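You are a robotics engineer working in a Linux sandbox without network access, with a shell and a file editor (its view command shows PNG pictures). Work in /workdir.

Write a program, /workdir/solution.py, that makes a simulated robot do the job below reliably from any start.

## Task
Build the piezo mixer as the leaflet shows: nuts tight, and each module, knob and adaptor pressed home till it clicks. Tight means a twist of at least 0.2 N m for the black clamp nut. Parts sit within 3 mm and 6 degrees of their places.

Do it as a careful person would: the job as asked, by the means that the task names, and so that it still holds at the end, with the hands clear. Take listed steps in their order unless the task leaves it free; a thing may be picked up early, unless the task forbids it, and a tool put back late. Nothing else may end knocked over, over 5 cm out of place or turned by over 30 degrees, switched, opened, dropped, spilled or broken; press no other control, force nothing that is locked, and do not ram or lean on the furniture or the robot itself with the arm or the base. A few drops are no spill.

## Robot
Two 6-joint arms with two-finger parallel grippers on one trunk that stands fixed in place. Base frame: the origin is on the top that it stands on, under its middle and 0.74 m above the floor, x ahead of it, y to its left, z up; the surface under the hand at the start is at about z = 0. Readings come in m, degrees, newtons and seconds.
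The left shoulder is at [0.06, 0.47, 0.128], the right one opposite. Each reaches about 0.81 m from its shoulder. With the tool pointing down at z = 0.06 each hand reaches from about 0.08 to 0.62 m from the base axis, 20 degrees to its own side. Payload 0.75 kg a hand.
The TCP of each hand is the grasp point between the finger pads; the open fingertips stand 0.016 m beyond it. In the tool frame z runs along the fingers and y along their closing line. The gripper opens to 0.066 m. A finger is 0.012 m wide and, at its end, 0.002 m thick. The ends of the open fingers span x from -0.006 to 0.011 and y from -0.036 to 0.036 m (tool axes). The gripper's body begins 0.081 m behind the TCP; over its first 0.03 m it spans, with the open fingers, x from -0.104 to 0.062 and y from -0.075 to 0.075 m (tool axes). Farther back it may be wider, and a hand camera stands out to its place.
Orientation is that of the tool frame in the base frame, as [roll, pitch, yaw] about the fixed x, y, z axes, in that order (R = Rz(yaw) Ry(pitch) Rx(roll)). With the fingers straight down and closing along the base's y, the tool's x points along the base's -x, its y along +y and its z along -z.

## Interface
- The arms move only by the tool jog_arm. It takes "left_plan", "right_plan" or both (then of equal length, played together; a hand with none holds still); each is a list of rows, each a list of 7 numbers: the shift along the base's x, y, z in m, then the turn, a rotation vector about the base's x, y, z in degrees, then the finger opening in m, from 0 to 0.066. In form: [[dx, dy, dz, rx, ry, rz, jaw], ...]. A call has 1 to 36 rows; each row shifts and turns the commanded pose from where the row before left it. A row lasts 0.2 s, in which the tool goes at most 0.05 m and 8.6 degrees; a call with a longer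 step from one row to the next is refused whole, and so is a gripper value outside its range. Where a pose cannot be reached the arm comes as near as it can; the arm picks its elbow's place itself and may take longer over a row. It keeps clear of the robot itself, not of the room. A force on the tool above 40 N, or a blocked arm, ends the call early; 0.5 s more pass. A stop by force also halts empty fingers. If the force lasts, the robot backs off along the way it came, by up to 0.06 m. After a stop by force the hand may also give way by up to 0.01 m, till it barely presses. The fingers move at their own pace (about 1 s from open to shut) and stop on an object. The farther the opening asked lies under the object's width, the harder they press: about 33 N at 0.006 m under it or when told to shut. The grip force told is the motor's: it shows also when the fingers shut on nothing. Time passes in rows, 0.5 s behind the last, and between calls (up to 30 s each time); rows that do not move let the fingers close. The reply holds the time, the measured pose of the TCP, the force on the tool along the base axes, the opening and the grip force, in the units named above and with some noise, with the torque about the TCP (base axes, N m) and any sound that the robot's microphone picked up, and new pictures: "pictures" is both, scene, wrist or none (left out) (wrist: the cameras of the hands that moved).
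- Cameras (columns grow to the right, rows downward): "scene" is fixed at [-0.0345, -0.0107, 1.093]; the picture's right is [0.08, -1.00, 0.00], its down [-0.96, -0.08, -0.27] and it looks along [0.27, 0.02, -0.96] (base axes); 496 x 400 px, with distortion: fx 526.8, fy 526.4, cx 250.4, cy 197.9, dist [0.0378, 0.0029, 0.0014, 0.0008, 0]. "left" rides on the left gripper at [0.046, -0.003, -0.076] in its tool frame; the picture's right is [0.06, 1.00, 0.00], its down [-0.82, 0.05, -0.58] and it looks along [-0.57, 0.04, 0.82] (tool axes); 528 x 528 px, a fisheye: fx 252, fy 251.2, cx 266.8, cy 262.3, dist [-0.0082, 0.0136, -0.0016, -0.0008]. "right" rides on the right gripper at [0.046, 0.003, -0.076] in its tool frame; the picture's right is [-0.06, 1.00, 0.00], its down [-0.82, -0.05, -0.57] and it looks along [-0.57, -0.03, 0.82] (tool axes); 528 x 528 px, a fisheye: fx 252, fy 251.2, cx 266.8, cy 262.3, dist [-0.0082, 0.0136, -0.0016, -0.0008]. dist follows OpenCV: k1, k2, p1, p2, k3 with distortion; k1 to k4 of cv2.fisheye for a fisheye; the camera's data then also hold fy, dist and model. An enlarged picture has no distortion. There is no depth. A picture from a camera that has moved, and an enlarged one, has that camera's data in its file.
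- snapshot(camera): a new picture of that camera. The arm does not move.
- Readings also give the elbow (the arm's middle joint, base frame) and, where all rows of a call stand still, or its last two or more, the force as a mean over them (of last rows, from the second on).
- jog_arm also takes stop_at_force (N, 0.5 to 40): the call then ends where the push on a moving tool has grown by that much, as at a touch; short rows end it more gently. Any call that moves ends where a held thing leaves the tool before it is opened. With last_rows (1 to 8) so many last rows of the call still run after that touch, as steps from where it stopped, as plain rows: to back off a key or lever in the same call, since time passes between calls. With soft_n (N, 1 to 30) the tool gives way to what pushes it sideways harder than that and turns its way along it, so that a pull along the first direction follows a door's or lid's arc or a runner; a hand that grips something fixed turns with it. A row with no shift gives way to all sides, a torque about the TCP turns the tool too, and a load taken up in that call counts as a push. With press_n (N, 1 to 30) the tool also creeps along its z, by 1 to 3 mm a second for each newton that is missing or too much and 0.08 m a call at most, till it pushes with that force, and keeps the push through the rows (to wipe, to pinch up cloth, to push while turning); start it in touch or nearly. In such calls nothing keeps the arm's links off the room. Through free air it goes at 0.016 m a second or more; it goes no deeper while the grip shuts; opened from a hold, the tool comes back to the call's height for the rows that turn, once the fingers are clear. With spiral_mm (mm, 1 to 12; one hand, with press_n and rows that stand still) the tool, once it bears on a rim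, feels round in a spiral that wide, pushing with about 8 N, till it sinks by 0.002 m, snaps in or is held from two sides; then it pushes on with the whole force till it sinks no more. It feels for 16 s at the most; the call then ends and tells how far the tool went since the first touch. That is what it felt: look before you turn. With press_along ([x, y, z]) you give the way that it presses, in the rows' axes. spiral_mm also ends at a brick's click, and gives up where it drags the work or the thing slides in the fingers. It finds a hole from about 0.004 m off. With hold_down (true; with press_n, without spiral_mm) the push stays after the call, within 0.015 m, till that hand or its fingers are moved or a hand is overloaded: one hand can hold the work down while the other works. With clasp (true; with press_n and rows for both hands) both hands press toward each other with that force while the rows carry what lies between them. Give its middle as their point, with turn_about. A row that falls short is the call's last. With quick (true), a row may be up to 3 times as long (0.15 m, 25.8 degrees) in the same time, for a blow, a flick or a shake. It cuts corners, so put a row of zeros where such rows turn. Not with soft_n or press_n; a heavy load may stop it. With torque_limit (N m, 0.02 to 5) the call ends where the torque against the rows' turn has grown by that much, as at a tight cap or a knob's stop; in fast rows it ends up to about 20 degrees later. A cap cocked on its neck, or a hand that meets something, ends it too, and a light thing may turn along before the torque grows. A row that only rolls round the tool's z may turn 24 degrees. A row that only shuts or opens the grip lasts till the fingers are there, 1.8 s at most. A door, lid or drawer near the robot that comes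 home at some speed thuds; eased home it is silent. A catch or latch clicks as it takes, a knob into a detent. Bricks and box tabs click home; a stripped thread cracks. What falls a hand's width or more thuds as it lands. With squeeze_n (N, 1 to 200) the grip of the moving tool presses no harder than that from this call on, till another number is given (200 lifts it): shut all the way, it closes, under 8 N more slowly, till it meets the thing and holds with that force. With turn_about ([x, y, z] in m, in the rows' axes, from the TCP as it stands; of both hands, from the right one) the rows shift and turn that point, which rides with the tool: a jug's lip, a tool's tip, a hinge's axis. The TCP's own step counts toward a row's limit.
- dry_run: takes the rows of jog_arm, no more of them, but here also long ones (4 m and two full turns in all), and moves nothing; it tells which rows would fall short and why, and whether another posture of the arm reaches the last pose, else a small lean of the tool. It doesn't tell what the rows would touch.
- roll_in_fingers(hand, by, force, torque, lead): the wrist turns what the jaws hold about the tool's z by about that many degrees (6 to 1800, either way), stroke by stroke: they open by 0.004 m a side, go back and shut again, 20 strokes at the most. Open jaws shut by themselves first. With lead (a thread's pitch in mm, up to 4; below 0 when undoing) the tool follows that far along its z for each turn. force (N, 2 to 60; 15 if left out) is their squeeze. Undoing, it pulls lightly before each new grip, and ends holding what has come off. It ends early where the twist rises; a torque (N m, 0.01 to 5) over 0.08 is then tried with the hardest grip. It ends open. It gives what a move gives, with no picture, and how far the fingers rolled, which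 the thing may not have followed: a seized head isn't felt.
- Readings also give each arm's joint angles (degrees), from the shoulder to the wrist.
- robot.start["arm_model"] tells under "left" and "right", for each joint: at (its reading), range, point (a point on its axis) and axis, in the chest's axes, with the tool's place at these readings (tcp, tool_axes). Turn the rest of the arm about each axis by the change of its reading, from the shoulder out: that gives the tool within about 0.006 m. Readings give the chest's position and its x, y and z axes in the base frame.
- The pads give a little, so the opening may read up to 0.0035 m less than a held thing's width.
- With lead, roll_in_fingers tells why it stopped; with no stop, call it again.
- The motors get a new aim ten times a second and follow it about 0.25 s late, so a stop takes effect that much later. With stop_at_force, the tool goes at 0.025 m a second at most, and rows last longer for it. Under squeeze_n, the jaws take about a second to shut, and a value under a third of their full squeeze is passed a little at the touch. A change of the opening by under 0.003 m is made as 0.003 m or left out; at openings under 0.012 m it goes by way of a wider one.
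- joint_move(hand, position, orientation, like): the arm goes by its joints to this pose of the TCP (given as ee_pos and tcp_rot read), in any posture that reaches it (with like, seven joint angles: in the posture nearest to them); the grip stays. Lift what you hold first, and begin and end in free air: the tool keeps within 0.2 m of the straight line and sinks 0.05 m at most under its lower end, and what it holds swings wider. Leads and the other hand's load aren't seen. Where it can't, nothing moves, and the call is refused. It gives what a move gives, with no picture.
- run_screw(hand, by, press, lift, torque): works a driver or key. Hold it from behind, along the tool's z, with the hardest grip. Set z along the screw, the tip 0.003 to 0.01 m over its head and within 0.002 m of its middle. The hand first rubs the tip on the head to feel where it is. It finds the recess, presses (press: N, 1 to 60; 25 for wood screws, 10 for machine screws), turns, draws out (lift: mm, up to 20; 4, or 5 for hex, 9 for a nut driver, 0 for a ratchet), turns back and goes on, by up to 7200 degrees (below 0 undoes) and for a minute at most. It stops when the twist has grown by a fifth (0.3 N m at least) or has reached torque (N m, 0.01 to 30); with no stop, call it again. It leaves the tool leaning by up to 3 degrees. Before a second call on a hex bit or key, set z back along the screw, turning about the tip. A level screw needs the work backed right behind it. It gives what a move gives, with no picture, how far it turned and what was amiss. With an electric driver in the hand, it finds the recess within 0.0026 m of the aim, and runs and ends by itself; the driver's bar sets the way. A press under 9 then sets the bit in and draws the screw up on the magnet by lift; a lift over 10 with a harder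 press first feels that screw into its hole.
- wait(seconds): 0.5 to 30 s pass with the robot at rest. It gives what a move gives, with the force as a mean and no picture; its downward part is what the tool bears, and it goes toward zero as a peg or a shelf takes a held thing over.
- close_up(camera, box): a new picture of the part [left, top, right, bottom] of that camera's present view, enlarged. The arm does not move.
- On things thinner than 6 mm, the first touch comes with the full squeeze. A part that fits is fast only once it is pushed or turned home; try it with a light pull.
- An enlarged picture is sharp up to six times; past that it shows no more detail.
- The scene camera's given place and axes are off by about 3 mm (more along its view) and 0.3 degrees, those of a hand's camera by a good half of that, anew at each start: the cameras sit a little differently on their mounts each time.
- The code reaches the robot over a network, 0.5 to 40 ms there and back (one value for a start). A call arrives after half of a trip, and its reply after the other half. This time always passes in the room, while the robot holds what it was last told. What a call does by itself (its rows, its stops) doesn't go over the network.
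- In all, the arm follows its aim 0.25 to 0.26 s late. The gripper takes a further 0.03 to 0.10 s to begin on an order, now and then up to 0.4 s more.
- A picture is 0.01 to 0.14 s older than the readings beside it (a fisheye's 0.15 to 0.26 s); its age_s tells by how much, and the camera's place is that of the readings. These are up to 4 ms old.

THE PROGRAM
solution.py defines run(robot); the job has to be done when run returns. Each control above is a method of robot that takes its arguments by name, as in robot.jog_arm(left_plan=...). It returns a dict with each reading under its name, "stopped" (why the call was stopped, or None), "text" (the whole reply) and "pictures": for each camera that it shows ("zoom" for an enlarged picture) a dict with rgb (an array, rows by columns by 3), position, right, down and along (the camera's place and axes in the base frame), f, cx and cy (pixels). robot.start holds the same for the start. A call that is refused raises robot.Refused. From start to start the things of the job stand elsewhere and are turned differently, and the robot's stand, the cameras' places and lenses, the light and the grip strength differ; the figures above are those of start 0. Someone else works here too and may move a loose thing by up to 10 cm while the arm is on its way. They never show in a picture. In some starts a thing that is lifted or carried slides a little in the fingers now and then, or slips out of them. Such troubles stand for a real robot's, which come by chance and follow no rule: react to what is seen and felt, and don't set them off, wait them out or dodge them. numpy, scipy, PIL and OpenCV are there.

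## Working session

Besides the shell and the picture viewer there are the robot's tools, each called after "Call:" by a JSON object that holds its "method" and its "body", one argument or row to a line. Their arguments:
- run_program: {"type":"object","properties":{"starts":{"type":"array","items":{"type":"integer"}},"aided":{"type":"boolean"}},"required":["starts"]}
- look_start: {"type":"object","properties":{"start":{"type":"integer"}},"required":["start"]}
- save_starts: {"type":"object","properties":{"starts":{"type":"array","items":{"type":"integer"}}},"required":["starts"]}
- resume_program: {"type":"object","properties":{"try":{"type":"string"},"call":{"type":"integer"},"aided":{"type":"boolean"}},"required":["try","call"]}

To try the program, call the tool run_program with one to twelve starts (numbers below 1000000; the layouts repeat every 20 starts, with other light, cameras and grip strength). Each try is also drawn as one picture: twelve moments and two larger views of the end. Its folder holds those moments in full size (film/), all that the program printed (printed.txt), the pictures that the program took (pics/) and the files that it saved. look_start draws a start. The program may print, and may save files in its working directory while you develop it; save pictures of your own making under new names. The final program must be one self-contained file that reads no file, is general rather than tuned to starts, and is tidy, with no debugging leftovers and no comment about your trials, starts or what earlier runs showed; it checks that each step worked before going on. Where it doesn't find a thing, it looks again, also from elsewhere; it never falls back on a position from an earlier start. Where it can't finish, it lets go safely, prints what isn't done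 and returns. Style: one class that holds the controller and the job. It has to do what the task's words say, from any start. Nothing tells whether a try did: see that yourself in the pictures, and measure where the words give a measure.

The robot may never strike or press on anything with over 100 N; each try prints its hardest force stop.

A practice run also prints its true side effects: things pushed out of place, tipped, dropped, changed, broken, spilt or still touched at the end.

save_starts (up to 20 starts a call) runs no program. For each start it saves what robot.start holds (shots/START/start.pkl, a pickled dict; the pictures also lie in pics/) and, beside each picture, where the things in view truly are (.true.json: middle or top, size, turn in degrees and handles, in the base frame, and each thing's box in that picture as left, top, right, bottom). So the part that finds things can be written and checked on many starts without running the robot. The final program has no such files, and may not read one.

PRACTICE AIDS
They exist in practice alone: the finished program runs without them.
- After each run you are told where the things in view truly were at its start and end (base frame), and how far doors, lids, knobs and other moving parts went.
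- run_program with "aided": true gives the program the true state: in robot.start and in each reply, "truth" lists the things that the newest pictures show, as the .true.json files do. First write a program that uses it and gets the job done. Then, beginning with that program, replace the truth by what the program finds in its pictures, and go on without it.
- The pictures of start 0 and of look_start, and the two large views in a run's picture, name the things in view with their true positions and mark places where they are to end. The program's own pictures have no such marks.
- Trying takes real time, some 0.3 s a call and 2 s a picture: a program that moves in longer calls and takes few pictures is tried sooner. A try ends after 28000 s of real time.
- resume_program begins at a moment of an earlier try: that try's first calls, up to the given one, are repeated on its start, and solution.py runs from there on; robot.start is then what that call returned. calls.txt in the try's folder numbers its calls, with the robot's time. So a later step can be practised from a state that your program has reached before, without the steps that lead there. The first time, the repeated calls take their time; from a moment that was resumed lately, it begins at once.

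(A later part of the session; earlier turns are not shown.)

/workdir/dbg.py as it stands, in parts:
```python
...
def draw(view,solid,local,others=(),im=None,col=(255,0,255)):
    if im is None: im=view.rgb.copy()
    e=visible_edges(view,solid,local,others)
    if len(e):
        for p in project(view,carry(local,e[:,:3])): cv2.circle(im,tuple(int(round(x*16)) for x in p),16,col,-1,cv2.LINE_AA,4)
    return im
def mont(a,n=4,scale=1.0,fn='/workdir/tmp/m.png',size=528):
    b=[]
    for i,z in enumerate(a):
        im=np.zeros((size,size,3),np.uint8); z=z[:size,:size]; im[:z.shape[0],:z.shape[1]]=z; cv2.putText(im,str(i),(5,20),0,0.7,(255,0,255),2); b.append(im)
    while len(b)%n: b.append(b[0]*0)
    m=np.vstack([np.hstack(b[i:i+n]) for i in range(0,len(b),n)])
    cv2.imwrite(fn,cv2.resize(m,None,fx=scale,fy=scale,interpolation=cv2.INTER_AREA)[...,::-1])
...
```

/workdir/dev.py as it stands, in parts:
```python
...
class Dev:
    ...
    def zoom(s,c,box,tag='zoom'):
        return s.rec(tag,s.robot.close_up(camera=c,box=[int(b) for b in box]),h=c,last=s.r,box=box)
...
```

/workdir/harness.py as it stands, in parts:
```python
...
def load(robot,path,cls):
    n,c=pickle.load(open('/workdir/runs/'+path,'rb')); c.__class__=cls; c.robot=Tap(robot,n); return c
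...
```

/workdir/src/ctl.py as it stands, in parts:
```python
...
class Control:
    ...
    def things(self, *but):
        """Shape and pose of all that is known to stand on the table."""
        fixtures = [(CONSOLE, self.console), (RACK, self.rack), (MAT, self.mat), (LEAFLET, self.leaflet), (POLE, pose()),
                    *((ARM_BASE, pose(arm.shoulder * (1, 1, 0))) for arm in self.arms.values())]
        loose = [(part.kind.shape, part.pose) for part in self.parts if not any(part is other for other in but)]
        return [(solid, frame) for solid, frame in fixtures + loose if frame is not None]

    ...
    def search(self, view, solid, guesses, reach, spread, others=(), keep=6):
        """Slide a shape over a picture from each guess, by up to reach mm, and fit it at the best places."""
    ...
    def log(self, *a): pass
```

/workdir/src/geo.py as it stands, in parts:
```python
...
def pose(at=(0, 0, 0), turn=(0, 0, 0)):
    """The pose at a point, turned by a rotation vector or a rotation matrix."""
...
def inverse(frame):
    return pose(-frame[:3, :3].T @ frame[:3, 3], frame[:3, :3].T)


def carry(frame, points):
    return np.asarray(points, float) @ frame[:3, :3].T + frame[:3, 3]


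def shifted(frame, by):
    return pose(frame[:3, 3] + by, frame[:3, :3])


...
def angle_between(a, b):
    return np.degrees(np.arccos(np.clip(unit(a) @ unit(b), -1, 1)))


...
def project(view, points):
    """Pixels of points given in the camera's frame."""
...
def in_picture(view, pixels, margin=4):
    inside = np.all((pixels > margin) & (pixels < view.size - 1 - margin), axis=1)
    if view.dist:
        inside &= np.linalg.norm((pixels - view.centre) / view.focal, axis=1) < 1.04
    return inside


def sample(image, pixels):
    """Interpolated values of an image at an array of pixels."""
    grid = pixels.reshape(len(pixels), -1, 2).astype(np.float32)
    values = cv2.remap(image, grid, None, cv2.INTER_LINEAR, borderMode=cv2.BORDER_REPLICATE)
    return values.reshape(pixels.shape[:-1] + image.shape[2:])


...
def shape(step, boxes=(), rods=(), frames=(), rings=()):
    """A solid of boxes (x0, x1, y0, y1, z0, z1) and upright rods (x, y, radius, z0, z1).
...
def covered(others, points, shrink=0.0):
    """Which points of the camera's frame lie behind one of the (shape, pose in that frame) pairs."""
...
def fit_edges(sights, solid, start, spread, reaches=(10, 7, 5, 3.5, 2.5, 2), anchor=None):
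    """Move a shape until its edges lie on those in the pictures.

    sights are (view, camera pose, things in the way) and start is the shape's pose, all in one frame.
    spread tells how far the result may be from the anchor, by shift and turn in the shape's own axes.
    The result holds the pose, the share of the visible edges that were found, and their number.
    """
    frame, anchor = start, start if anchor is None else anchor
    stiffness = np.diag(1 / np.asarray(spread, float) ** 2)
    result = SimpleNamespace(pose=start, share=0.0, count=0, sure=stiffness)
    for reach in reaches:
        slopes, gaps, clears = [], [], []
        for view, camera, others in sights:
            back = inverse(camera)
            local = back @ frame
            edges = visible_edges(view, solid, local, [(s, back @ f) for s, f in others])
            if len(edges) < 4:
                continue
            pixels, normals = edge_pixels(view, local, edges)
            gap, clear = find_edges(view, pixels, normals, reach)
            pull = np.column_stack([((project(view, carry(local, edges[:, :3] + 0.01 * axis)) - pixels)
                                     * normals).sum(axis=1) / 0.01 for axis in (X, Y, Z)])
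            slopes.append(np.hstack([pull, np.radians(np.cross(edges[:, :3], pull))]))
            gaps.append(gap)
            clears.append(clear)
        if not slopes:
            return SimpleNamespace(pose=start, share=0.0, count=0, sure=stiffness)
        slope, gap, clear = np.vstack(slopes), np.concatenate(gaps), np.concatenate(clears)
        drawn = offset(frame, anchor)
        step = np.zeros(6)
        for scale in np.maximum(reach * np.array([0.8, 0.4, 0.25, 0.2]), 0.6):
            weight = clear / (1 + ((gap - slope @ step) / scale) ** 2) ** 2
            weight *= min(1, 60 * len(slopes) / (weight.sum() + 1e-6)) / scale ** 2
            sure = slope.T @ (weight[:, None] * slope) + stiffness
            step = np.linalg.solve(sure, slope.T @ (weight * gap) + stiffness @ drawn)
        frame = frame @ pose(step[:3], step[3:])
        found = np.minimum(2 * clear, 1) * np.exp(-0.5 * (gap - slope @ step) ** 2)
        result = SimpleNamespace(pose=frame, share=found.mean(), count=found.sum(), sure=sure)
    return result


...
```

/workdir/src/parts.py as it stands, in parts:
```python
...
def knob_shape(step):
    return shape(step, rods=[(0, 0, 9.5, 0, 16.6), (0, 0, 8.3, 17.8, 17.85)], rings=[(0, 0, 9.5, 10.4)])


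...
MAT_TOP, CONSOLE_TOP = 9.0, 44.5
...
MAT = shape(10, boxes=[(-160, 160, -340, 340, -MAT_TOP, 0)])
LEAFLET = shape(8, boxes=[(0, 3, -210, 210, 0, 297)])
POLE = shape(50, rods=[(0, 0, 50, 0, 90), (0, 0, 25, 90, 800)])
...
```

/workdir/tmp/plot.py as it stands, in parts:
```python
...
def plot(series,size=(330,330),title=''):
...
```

View /workdir/tmp/m.png

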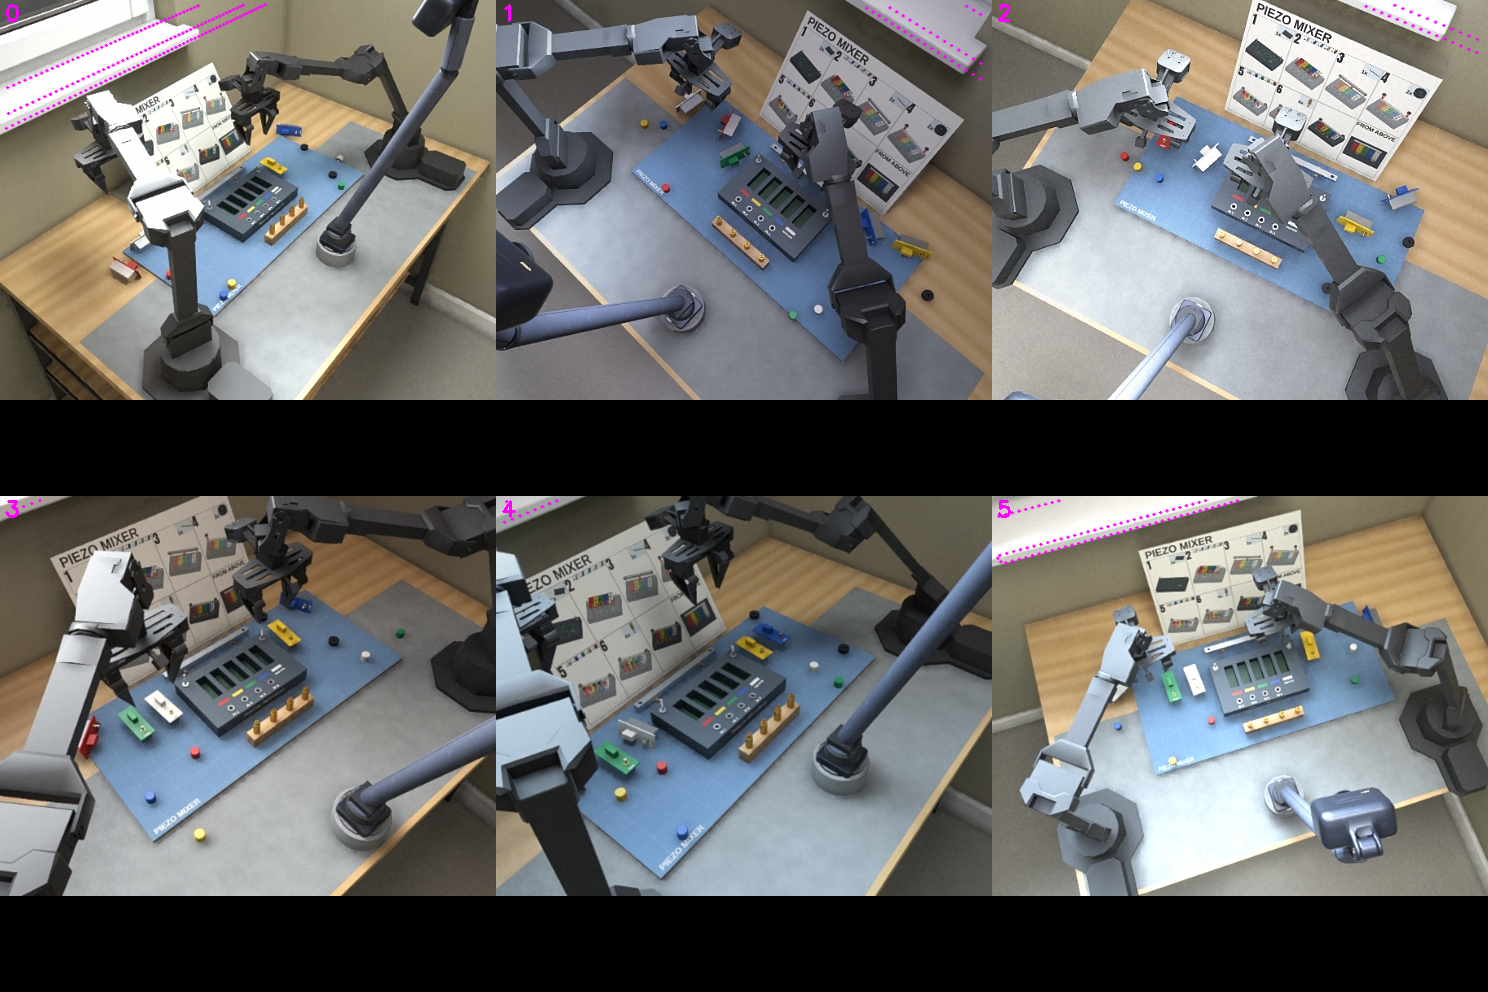

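View /workdir/runs/021_start30/film.png

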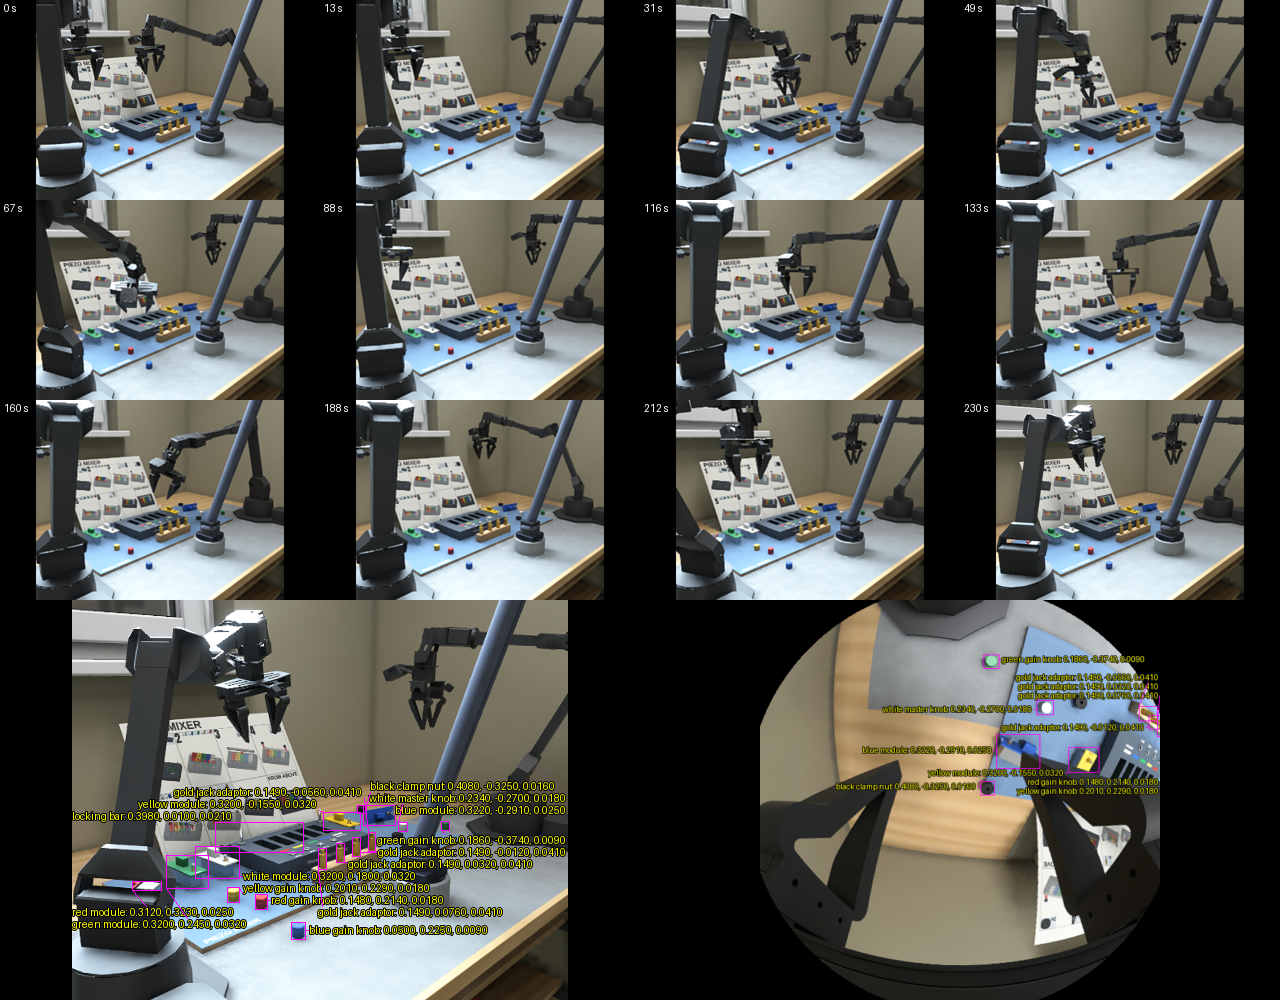

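```bash
cd /workdir
python - <<'E'
p=open('src/parts.py').read()
p=p.replace("POLE =","WALL = shape(200, boxes=[(370, 600, -900, 900, 0, 900), (305, 600, -900, 900, 330, 440)])  # with its sill, from the mat\nPOLE =")
open('src/parts.py','w').write(p)
s=open('src/ctl.py').read()
s=s.replace("(MAT, self.mat), (LEAFLET, self.leaflet), (POLE, pose()),\n                    *(","(MAT, self.mat), (WALL, self.mat),\n                    (LEAFLET, self.leaflet), (POLE, pose()),\n                    *(")
open('src/ctl.py','w').write(s)
E
cat > data.py <<'E'
import sys; sys.path.insert(0,'/workdir')
from dbg import *
from parts import *
def runs(pat='021*'):
    for f in sorted(glob.glob(f'/workdir/runs/{pat}/log.pkl')):
        d=pickle.load(open(f,'rb')); d['name']=f.split('/')[-2]
        for l in d['log']: l['view'].soft=cv2.GaussianBlur(l['view'].rgb.astype(np.float32),(0,0),.9)
        yield d
E
cat > tmp/c1.py <<'E'
import sys; sys.path.insert(0,'/workdir')
from data import *
import matplotlib; matplotlib.use('Agg'); import matplotlib.pyplot as plt
fig,ax=plt.subplots(1,2,figsize=(16,8)); ims=[]
for d in runs():
    for l in d['log']:
        v=l['view']
        if l['tag']!='snap': continue
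        back=inverse(v.pose); f=np.log(v.soft+8)
        P=np.random.rand(600,3)*(600,1000,0)+(0,-500,0); P=carry(back,P); px=project(v,P); ok=in_picture(v,px)&~covered([(s,back@q) for s,q in v.others],P,-2)
        c=sample(f,px[ok]); ax[0].plot(c[:,0]-c[:,1],c[:,2]-c[:,1],'.',c='grey',ms=1)
        for t in d['truth']:
            if 'bar' in t['name']: continue
            p=1000*np.array(t['centre']); p[2]+=8 if 'knob' in t['name'] or 'nut' in t['name'] else 14 if t['tilt']<10 else 6
            P=carry(back,[p]); px=project(v,P)
            if not in_picture(v,px,25)[0] or covered([(s,back@q) for s,q in v.others],P,-4)[0]: continue
            u,w=px[0].astype(int); ims.append((t['name'],cv2.resize(v.rgb[max(0,w-20):w+20,max(0,u-20):u+20],(60,60))))
            if 'module' in t['name'] and t['tilt']>10: continue
            c=sample(f,px)[0]; col=t['name'].split()[0]; 
            ax[0].plot(c[0]-c[1],c[2]-c[1],'o',c={'white':'m','yellow':'y','gold':'orange'}.get(col,col),ms=4)
            ax[1].plot(c[2]-c[1],c.mean(),'o',c={'white':'m','yellow':'y','gold':'orange'}.get(col,col),ms=4)
ax[0].grid(); plt.tight_layout(); plt.savefig('/workdir/tmp/p.png',dpi=70)
ims=[i for n,i in sorted(ims,key=lambda x:x[0]) if 'gold' not in n][::2]
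while len(ims)%24: ims.append(ims[0]*0)
cv2.imwrite('/workdir/tmp/m.png',np.vstack([np.hstack(ims[i:i+24]) for i in range(0,len(ims),24)])[...,::-1])
E
python tmp/c1.py
```

```text
Traceback (most recent call last):
  File "/workdir/tmp/c1.py", line 3, in <module>
    import matplotlib; matplotlib.use('Agg'); import matplotlib.pyplot as plt
    ^^^^^^^^^^^^^^^^^
ModuleNotFoundError: No module named 'matplotlib'
```

View /workdir/tmp/p.png

```text
The path /workdir/tmp/p.png does not exist. Please provide a valid path.
```

View /workdir/tmp/m.png

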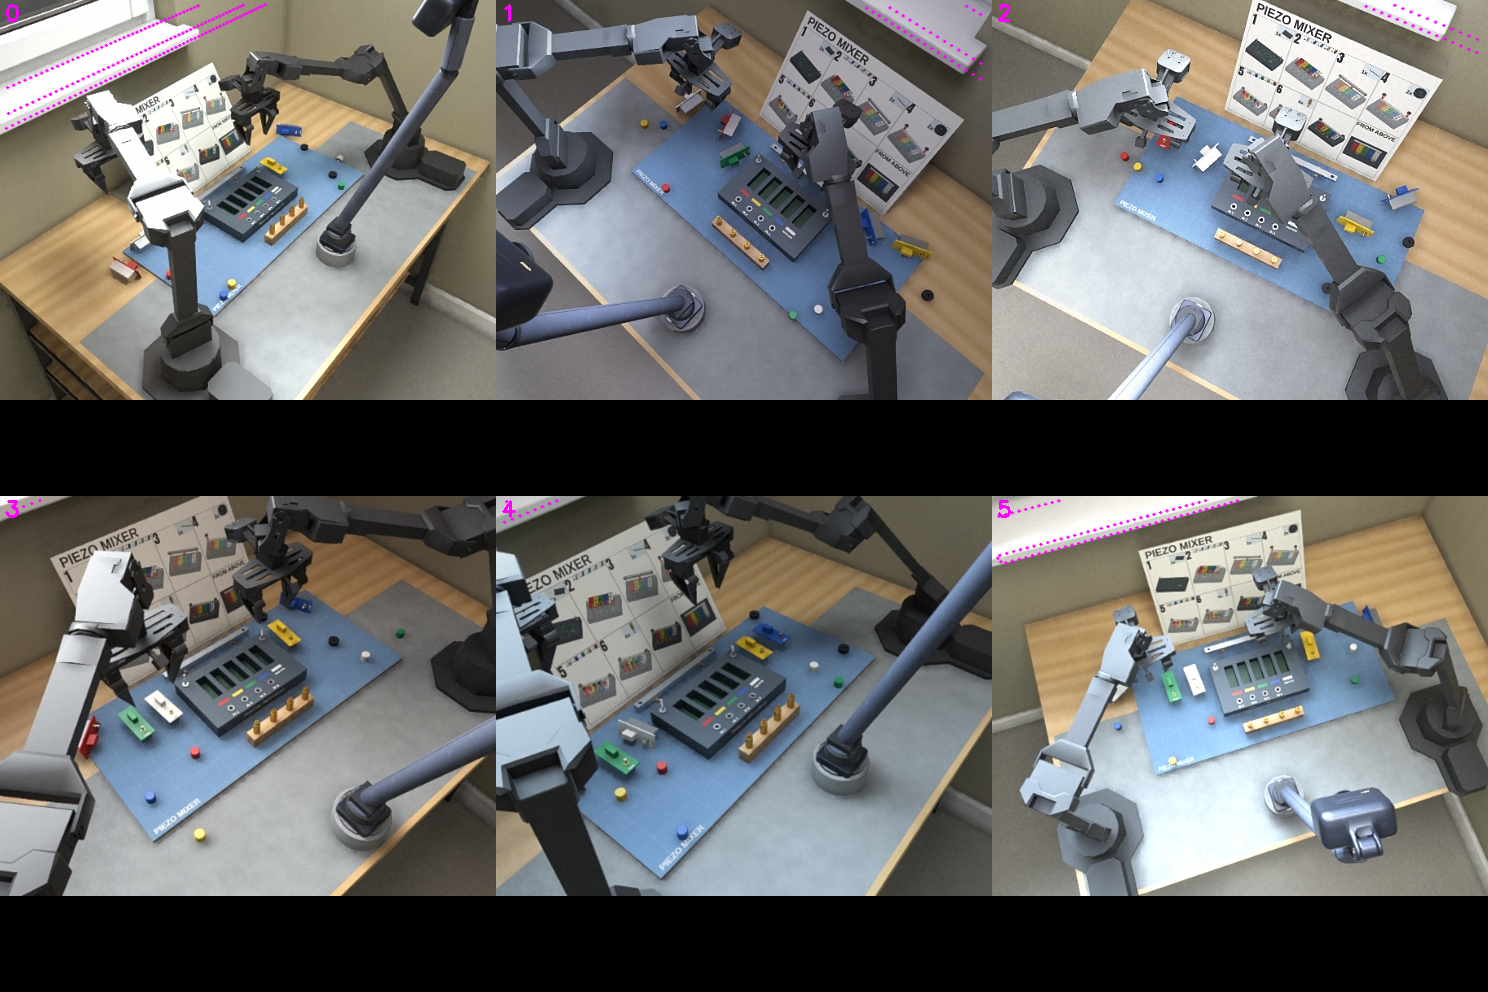

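```bash
cd /workdir && cat > tmp/c1.py <<'E'
import sys; sys.path.insert(0,'/workdir')
from data import *
ims=[]; pl=np.full((700,1440,3),255,np.uint8)
CC=dict(red=(255,0,0),yellow=(200,200,0),green=(0,160,0),blue=(0,0,255),white=(255,0,255),black=(0,0,0),gold=(255,128,0))
def dot(c,col,r):
    cv2.circle(pl,(int(350+250*(c[0]-c[1])),int(280-250*(c[2]-c[1]))),r,col,-1)
    cv2.circle(pl,(int(1150+250*(c[2]-c[1])),int(680-250*(c.mean()-3))),r,col,-1)
for k in np.arange(-1.5,1.6,.5): cv2.line(pl,(int(350+250*k),0),(int(350+250*k),700),(220,220,220)); cv2.line(pl,(0,int(280-250*k)),(720,int(280-250*k)),(220,220,220))
later=[]
for d in runs():
    for l in d['log']:
        v=l['view']
        if l['tag']!='snap': continue
        back=inverse(v.pose); f=np.log(v.soft+8)
        P=np.random.rand(600,3)*(600,1000,0)+(0,-500,0); P=carry(back,P); px=project(v,P); ok=in_picture(v,px)&~covered([(s,back@q) for s,q in v.others],P,-2)
        for c in sample(f,px[ok]): dot(c,(150,150,150),0)
        for t in d['truth']:
            if 'bar' in t['name']: continue
            p=1000*np.array(t['centre']); p[2]+=8 if 'knob' in t['name'] or 'nut' in t['name'] else 14 if t.get('tilt',0)<10 else 6
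            P=carry(back,[p]); px=project(v,P)
            if not in_picture(v,px,25)[0] or covered([(s,back@q) for s,q in v.others],P,-4)[0]: continue
            u,w=px[0].astype(int); ims.append((t['name'],cv2.resize(v.rgb[max(0,w-20):w+20,max(0,u-20):u+20],(60,60))))
            if 'module' in t['name'] and t.get('tilt',0)>10: continue
            later.append((sample(f,px)[0],CC[t['name'].split()[0]]))
for c,col in later: dot(c,col,3)
ims=[i for n,i in sorted(ims,key=lambda x:x[0]) if 'gold' not in n][::2]
while len(ims)%24: ims.append(ims[0]*0)
cv2.imwrite('/workdir/tmp/m.png',np.vstack([pl]+[np.hstack(ims[i:i+24]) for i in range(0,len(ims),24)])[...,::-1])
E
python tmp/c1.py
```

```text
(no output)
```

View /workdir/tmp/m.png

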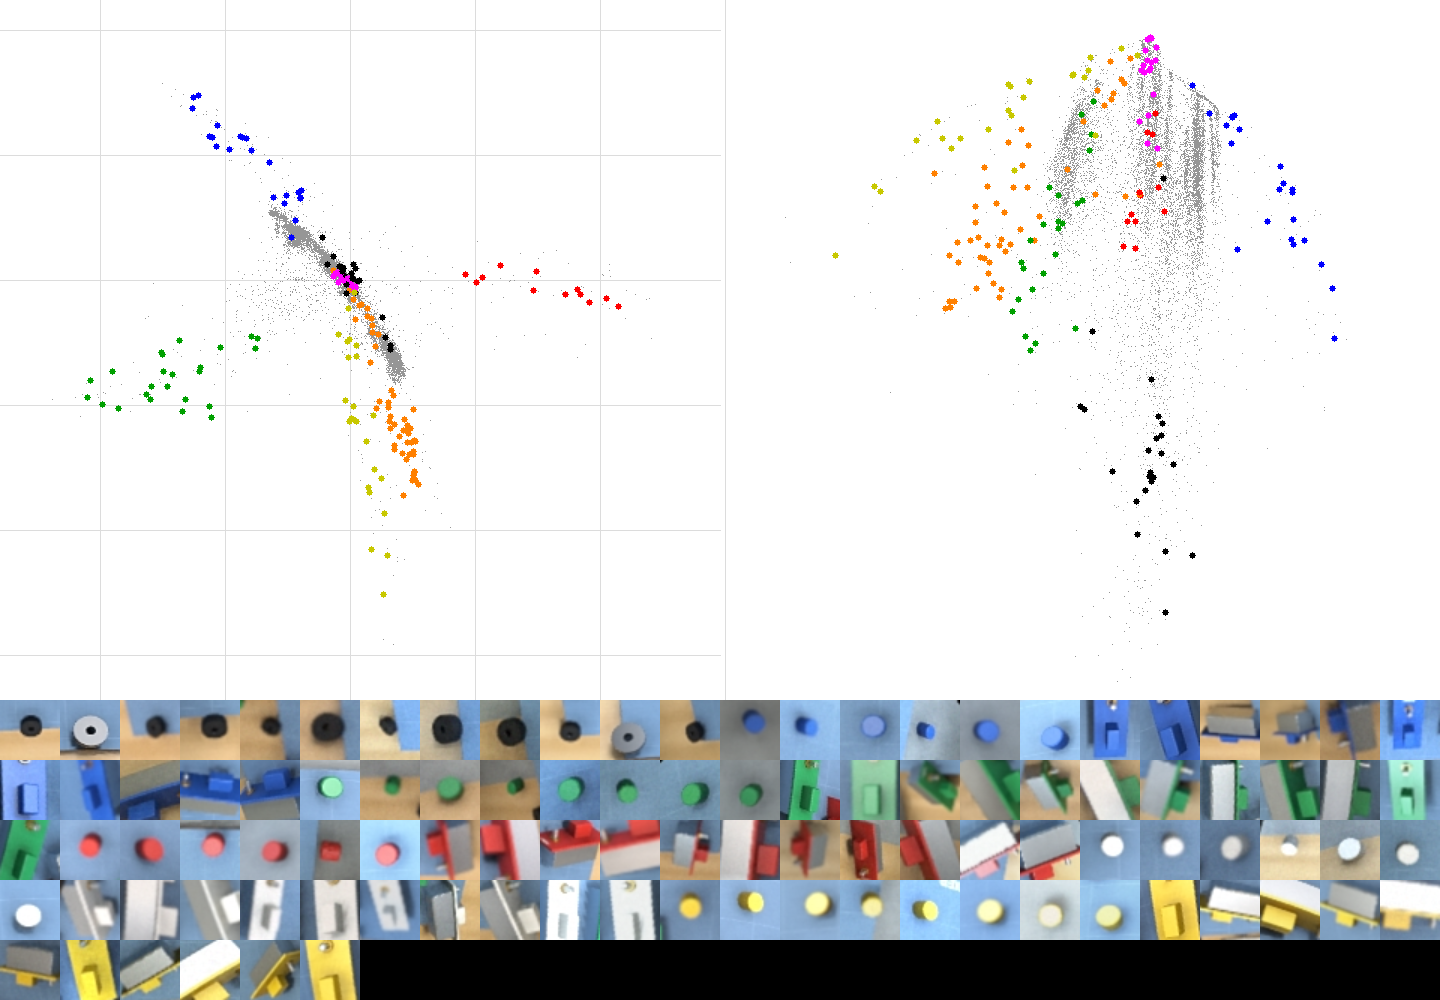

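```bash
cd /workdir && python - <<'E'
g=open('src/geo.py').read()
g=g.replace("by shift and turn in the shape's own axes.","by shift and turn along that frame's axes.")
g=g.replace('''    stiffness = np.diag(1 / np.asarray(spread, float) ** 2)
    result = SimpleNamespace(pose=start, share=0.0, count=0, sure=stiffness)
''','''    axes = np.kron(np.eye(2), start[:3, :3])
    stiffness = axes.T @ np.diag(1 / np.asarray(spread, float) ** 2) @ axes
''')
g=g.replace("            return SimpleNamespace(pose=start, share=0.0, count=0, sure=stiffness)","            return SimpleNamespace(pose=start, share=0.0, count=0)")
g=g.replace("        result = SimpleNamespace(pose=frame, share=found.mean(), count=found.sum(), sure=sure)\n    return result","    return SimpleNamespace(pose=frame, share=found.mean(), count=found.sum())")
g=g.replace("        found = np.minimum(2 * clear, 1)","    found = np.minimum(2 * clear, 1)")
open('src/geo.py','w').write(g)
p=open('src/parts.py').read()
p=p.replace("rings=[(0, 0, 9.5, 10.4)])","rings=[(0, 0, 9.5, 10.4), (0, 0, 3.1, 0)])")
p+='''

def resting(solid, turn):
    """The pose of a shape that lies on the origin, turned by a rotation vector."""
    frame = pose(turn=turn)
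    return shifted(frame, -carry(frame, solid.middle) * (1, 1, 0) - carry(frame, solid.edges[:, :3])[:, 2].min() * Z)


def kind_of(make, step, tilts, round_):
    solid = make(step)
    yaws = lambda tilt: (0,) if round_ and tilt % 180 == 0 else range(0, 360, 20 if round_ else 10)
    return SimpleNamespace(shape=solid, rough=make(3 * step), round=round_,
                           lies=[pose(turn=yaw * Z) @ resting(solid, tilt * X) for tilt in tilts for yaw in yaws(tilt)])


MODULE = kind_of(module_shape, 1.5, (0, 78, -78), False)
KNOB = kind_of(knob_shape, 0.7, (0, 90, 180), True)
NUT = kind_of(nut_shape, 0.8, (0, 30), True)
'''
open('src/parts.py','w').write(p)
E
cat > tmp/i1.py <<'E'
import sys; sys.path.insert(0,'/workdir')
from data import *
from ctl import *
import time
ims=[]
for d in runs():
    c=Control.__new__(Control); c.arms=d['arms']; c.console=d['console']; c.parts=[]; c.rack=None
    c.mat = c.console @ pose((-10, 0, MAT_TOP - CONSOLE_TOP))
    for l in d['log']:
        if l['tag']=='snap': continue
        v=l['view']; t=[t for t in d['truth'] if t['name']==l['tag']][0]; p=1000*np.array(t['centre'])
        at=p+np.random.randn(3)*(8 if 'module' in l['tag'] else 2); q=carry(inverse(c.mat),at); at[2]=9*(abs(q[0])<160 and abs(q[1])<340)
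        t0=time.time(); out=[]
        for K,reach in ((MODULE,35),(KNOB,12),(NUT,12)):
            f=c.search(v,K.rough,[shifted(r,at) for r in K.lies],reach,[60,60,3,10,10,10],keep=8)
            f=fit_edges([(v,v.pose,v.others)],K.shape,f.pose,[5,5,3,8,8,8],(4,3,2,2)); out.append((f,K))
        f,K=out[0 if 'module' in l['tag'] else 1 if 'knob' in l['tag'] else 2]
        print(d['name'][-2:],l['tag'][:12].ljust(12),np.array([o[0].share for o in out]),carry(f.pose,K.shape.middle)-p,round(angle_between(f.pose[:3,2],Z)),t.get('tilt',0),round(time.time()-t0,1))
        if f.share<.7 or abs(angle_between(f.pose[:3,2],Z)-t.get('tilt',0))>8: ims.append(draw(v,K.rough,inverse(v.pose)@f.pose))
mont(ims[:20],n=5,scale=.65)
E
python tmp/i1.py
```

```text
21 green gain k [0.29 0.83 0.44] [-3.36  1.29 -0.08] 0 0 0.4
21 white master [0.42 0.7  0.43] [-2.91  1.52 -0.31] 1 0 0.4
21 yellow modul [0.8  0.52 0.5 ] [-1.87  1.13  1.26] 0 0 0.5
21 blue module  [0.76 0.66 0.48] [-1.76  1.4  -1.78] 2 0 0.4
21 black clamp  [0.54 0.48 0.76] [ 1.76  1.19 -5.88] 2 0 0.4
21 black clamp  [0.5  0.39 0.88] [-2.98  1.29 -6.47] 1 0 0.4
21 blue gain kn [0.32 0.99 0.42] [-2.68 -0.45  0.19] 1 0 0.4
21 red module   [0.76 0.63 0.29] [-1.87  0.09 -0.25] 79 78 0.4
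21 green module [0.74 0.68 0.4 ] [-1.93  0.67 -3.35] 2 0 0.4
21 white module [0.73 0.6  0.42] [-2.36  0.83 -1.05] 79 78 0.4
21 red gain kno [0.24 0.79 0.4 ] [-2.47  0.98 -0.19] 1 0 0.5
21 yellow gain  [0.25 0.89 0.35] [-2.71  1.02 -0.57] 1 0 0.4
25 green gain k [0.43 0.85 0.35] [-4.14  1.58  0.48] 0 0 0.4
25 yellow modul [0.75 0.39 0.34] [-2.94  3.19 -0.27] 78 78 0.4
25 white master [0.19 0.65 0.37] [-3.87  1.97 -1.87] 178 0 0.4
25 yellow modul [0.75 0.41 0.38] [-3.41  3.2  -1.87] 79 78 0.4
25 blue module  [0.74 0.43 0.45] [-1.84  3.   -2.11] 78 78 0.4
25 black clamp  [0.3  0.4  0.63] [-1.83  1.74 10.12] 12 19 0.4
25 red gain kno [0.54 0.88 0.38] [-6.63  2.8   0.79] 1 0 0.4
25 red module   [0.8  0.71 0.36] [-6.98  4.62 -0.93] 79 78 0.4
25 white module [0.72 0.22 0.27] [-5.78  5.22 -1.45] 79 78 0.4
25 yellow gain  [0.42 0.76 0.42] [-6.58  3.9  -1.3 ] 1 0 0.4
25 blue gain kn [0.16 0.44 0.33] [-6.52  2.55 -1.6 ] 91 0 0.4
25 green module [0.72 0.33 0.4 ] [-6.95  5.73 -2.65] 74 73 0.4
26 green gain k [0.46 0.62 0.34] [-3.51 -0.71 -1.6 ] 1 0 0.4
26 white master [0.52 0.57 0.44] [-4.22 -0.35 -0.62] 2 0 0.4
26 yellow modul [0.72 0.22 0.3 ] [-2.75 -2.07 -1.9 ] 78 78 0.5
26 blue module  [0.77 0.57 0.45] [-3.04 -1.93 -2.28] 78 79 0.4
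26 green gain k [0.47 0.55 0.55] [-2.92 -0.95  3.97] 3 0 0.5
26 black clamp  [0.53 0.43 0.71] [-4.81 -3.61 -8.92] 12 18 0.5
26 red gain kno [0.54 0.67 0.4 ] [-4.61  0.95 -3.05] 179 0 0.5
26 yellow gain  [0.51 0.85 0.42] [-4.73  1.46 -2.22] 1 0 0.4
26 blue gain kn [0.47 0.92 0.43] [-4.43  0.99 -0.75] 2 0 0.4
26 red module   [0.84 0.45 0.34] [-3.61  1.17 -1.33] 78 78 0.5
26 green module [0.73 0.3  0.3 ] [-4.66  2.21 -0.89] 75 78 0.5
26 white module [0.79 0.51 0.45] [-3.66  0.53 -0.76] 0 0 0.5
27 green gain k [0.46 0.85 0.5 ] [-1.35 -1.51 -1.62] 0 0 0.4
27 white master [0.54 0.77 0.4 ] [-2.34 -3.17 -0.82] 1 0 0.4
27 yellow modul [0.59 0.63 0.46] [ 4.42 -2.25 -1.61] 6 0 0.4
27 blue module  [0.76 0.64 0.39] [-2.78 -1.64 -3.81] 2 0 0.5
27 white master [0.5  0.71 0.54] [-3.22 -2.88 -3.78] 179 0 0.5
27 black clamp  [0.51 0.4  0.8 ] [ -2.43  -4.78 -10.33] 41 41 0.4
27 red gain kno [0.13 0.74 0.34] [-1.37 -2.03 -2.73] 1 0 0.5
27 yellow gain  [0.22 0.77 0.39] [-0.36 -1.27 -1.59] 1 0 0.5
27 blue gain kn [0.34 0.85 0.35] [ 1.24 -1.06 -0.57] 1 0 0.4
27 red module   [0.8  0.51 0.4 ] [ 0.87 -1.58 -0.37] 79 78 0.5
27 green module [0.75 0.42 0.39] [ 1.17 -0.72 -1.29] 78 78 0.4
27 white module [0.79 0.5  0.44] [ 0.26 -1.07 -0.65] 0 0 0.5
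28 white master [0.45 0.77 0.4 ] [ 3.7  -1.78 -1.28] 1 0 0.4
28 yellow modul [0.78 0.33 0.32] [ 3.59 -0.18 -1.3 ] 76 78 0.4
28 green gain k [0.33 0.89 0.44] [ 2.24 -1.29 -0.93] 0 0 0.4
28 black clamp  [0.44 0.41 0.76] [ 3.66 -5.17 -8.52] 19 19 0.4
28 yellow modul [0.8  0.44 0.33] [ 4.64 -0.22 -3.45] 78 78 0.4
28 blue module  [0.78 0.52 0.52] [ 3.82 -0.31  0.24] 66 66 0.4
28 yellow gain  [0.19 0.95 0.39] [3.51 0.   2.68] 1 0 0.4
28 blue gain kn [0.36 0.9  0.43] [ 3.74 -0.13  0.88] 1 0 0.4
28 red module   [0.75 0.66 0.47] [ 5.18 -0.28 -1.14] 78 78 0.4
28 green module [0.77 0.51 0.37] [ 4.86  0.43 -1.49] 78 78 0.4
28 red gain kno [0.62 0.77 0.5 ] [3.91 0.82 0.7 ] 88 90 0.4
28 green module [0.66 0.54 0.46] [-7.3  -2.25  0.33] 70 78 0.4
28 white module [0.82 0.64 0.49] [ 3.23  0.21 -3.21] 79 78 0.4
30 green gain k [0.31 0.75 0.35] [ 5.68 -2.76 -1.53] 1 0 0.4
30 yellow modul [0.75 0.43 0.44] [ 4.56 -2.21 -0.41] 0 0 0.4
30 blue module  [0.82 0.59 0.33] [ 2.96 -2.5  -1.24] 78 78 0.4
30 white master [0.58 0.7  0.36] [ 3.68 -2.45 -1.88] 178 0 0.4
30 black clamp  [0.32 0.33 0.71] [ 7.2  -3.62 -7.67] 5 0 0.4
30 black clamp  [0.35 0.39 0.73] [ 1.23 -3.56 -5.89] 24 0 0.5
30 red gain kno [0.34 0.84 0.43] [ 3.3  -3.99 -0.75] 1 0 0.4
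30 yellow gain  [0.21 0.88 0.42] [ 3.6  -4.03 -1.12] 1 0 0.4
30 blue gain kn [0.22 0.87 0.45] [ 3.24 -4.5  -0.81] 1 0 0.4
30 red module   [0.88 0.43 0.27] [ 4.68 -1.3  -1.06] 77 78 0.4
30 green module [0.81 0.47 0.26] [ 4.31 -2.42 -2.86] 2 0 0.4
30 white module [0.75 0.31 0.34] [ 4.09 -2.24 -0.49] 0 0 0.4
```

View /workdir/tmp/m.png

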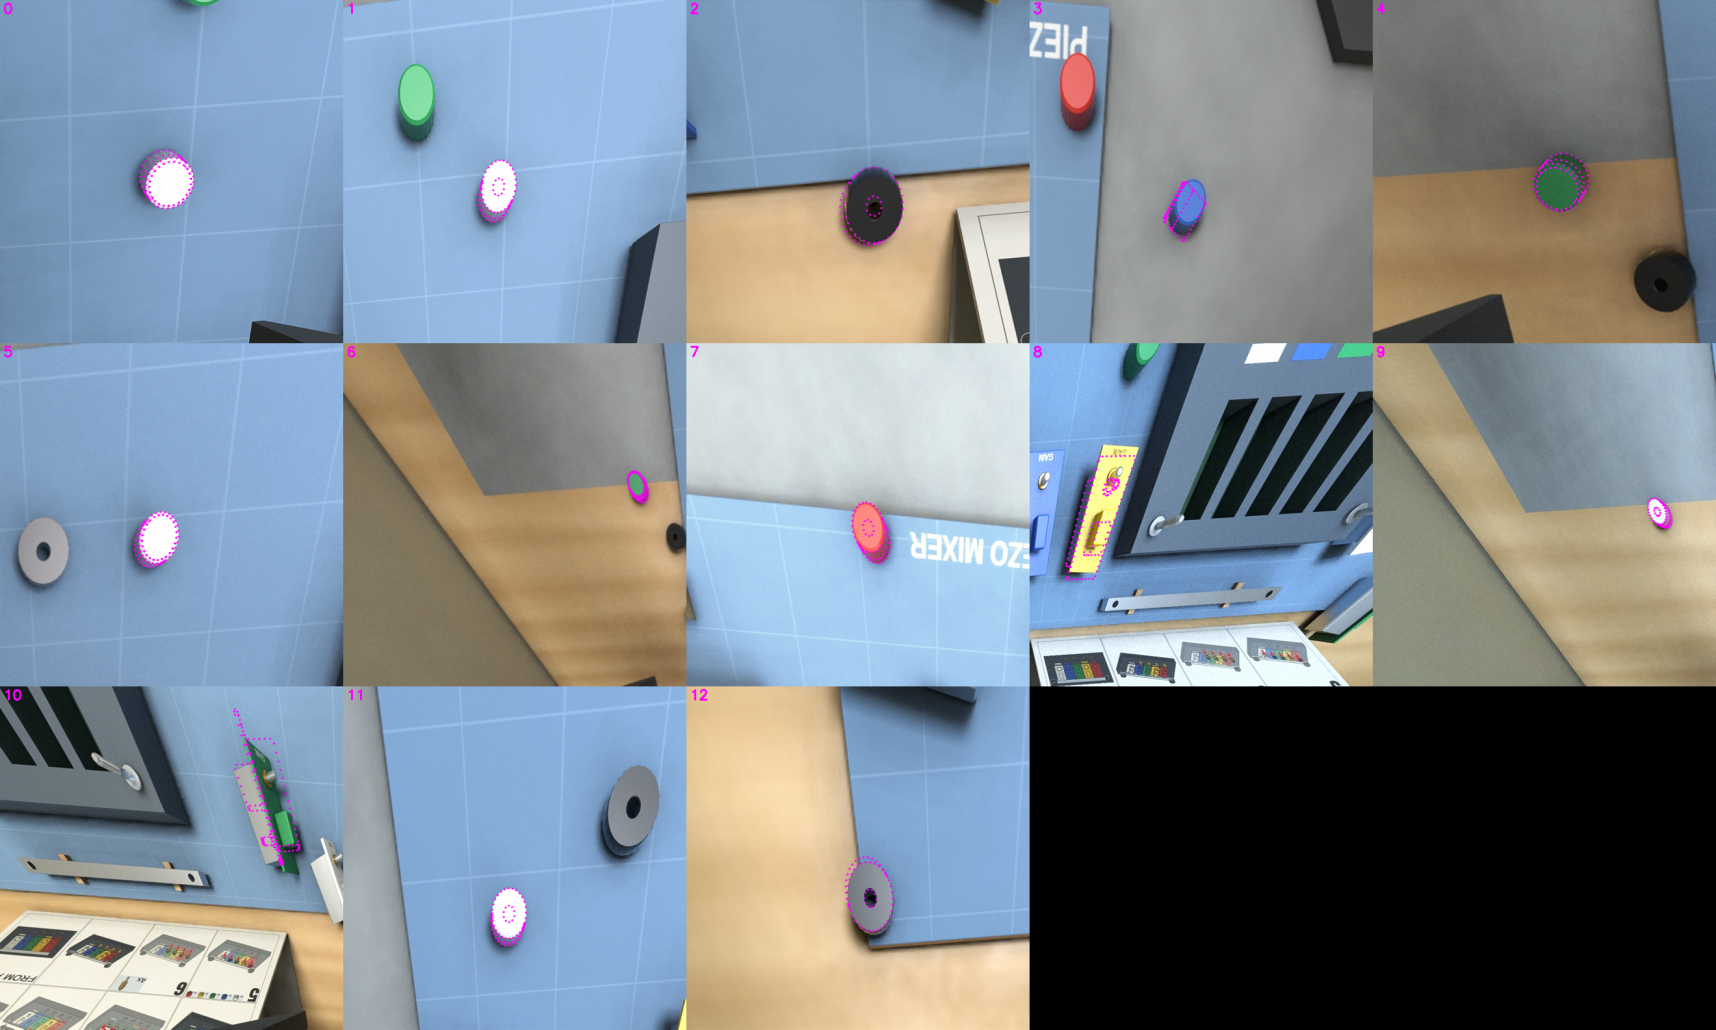

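```bash
cd /workdir && cat > tmp/i2.py <<'E'
import sys; sys.path.insert(0,'/workdir')
from data import *
from ctl import *
ims=[]
for d in runs('02[01]*'):
    if '47' in d['name']: continue
    c=Control.__new__(Control)
    for l in d['log']:
        if 'nut' not in l['tag']: continue
        v=l['view']; t=[t for t in d['truth'] if t['name']==l['tag']][0]; p=1000*np.array(t['centre'])
        if t.get('tilt',0)>5: continue
        S=shape(.8,rods=[(0,0,12.6,13.9,14)]); f=c.search(v,S,[pose(p-7*Z)],12,[60,60,40,.5,.5,10])
        k=np.linalg.norm(carry(f.pose,14*Z)-v.pose[:3,3])/np.linalg.norm(p+7*Z-v.pose[:3,3]-(0,0,1))
        px=project(v,carry(inverse(v.pose)@f.pose,[14*Z]))[0].astype(int)
        print(d['name'],t['size'],round(f.share,2),'r',round(12.6/k,2),v.focal)
        ims.append(cv2.resize(v.rgb[px[1]-88:px[1]+88,px[0]-88:px[0]+88],(528,528),interpolation=cv2.INTER_CUBIC))
for f in sorted(glob.glob('/workdir/runs/018_start4/pics/*zoom.png'))[-4:]: ims.append(cv2.imread(f)[...,::-1])
mont([(255*(i/255)**.6).astype(np.uint8) for i in ims],n=5,scale=.65)
E
python tmp/i2.py
```

```text
020_start22 [0.026, 0.026, 0.014] 0.8 r 12.72 [1442.6 1442.6]
021_start21 [0.026, 0.026, 0.014] 0.88 r 12.72 [1286.7 1286.7]
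021_start21 [0.026, 0.026, 0.014] 1.0 r 12.66 [569.3 569.3]
021_start30 [0.026, 0.026, 0.014] 0.8 r 12.59 [1272.3 1272.3]
021_start30 [0.026, 0.026, 0.014] 0.95 r 12.65 [549.5 549.5]
```

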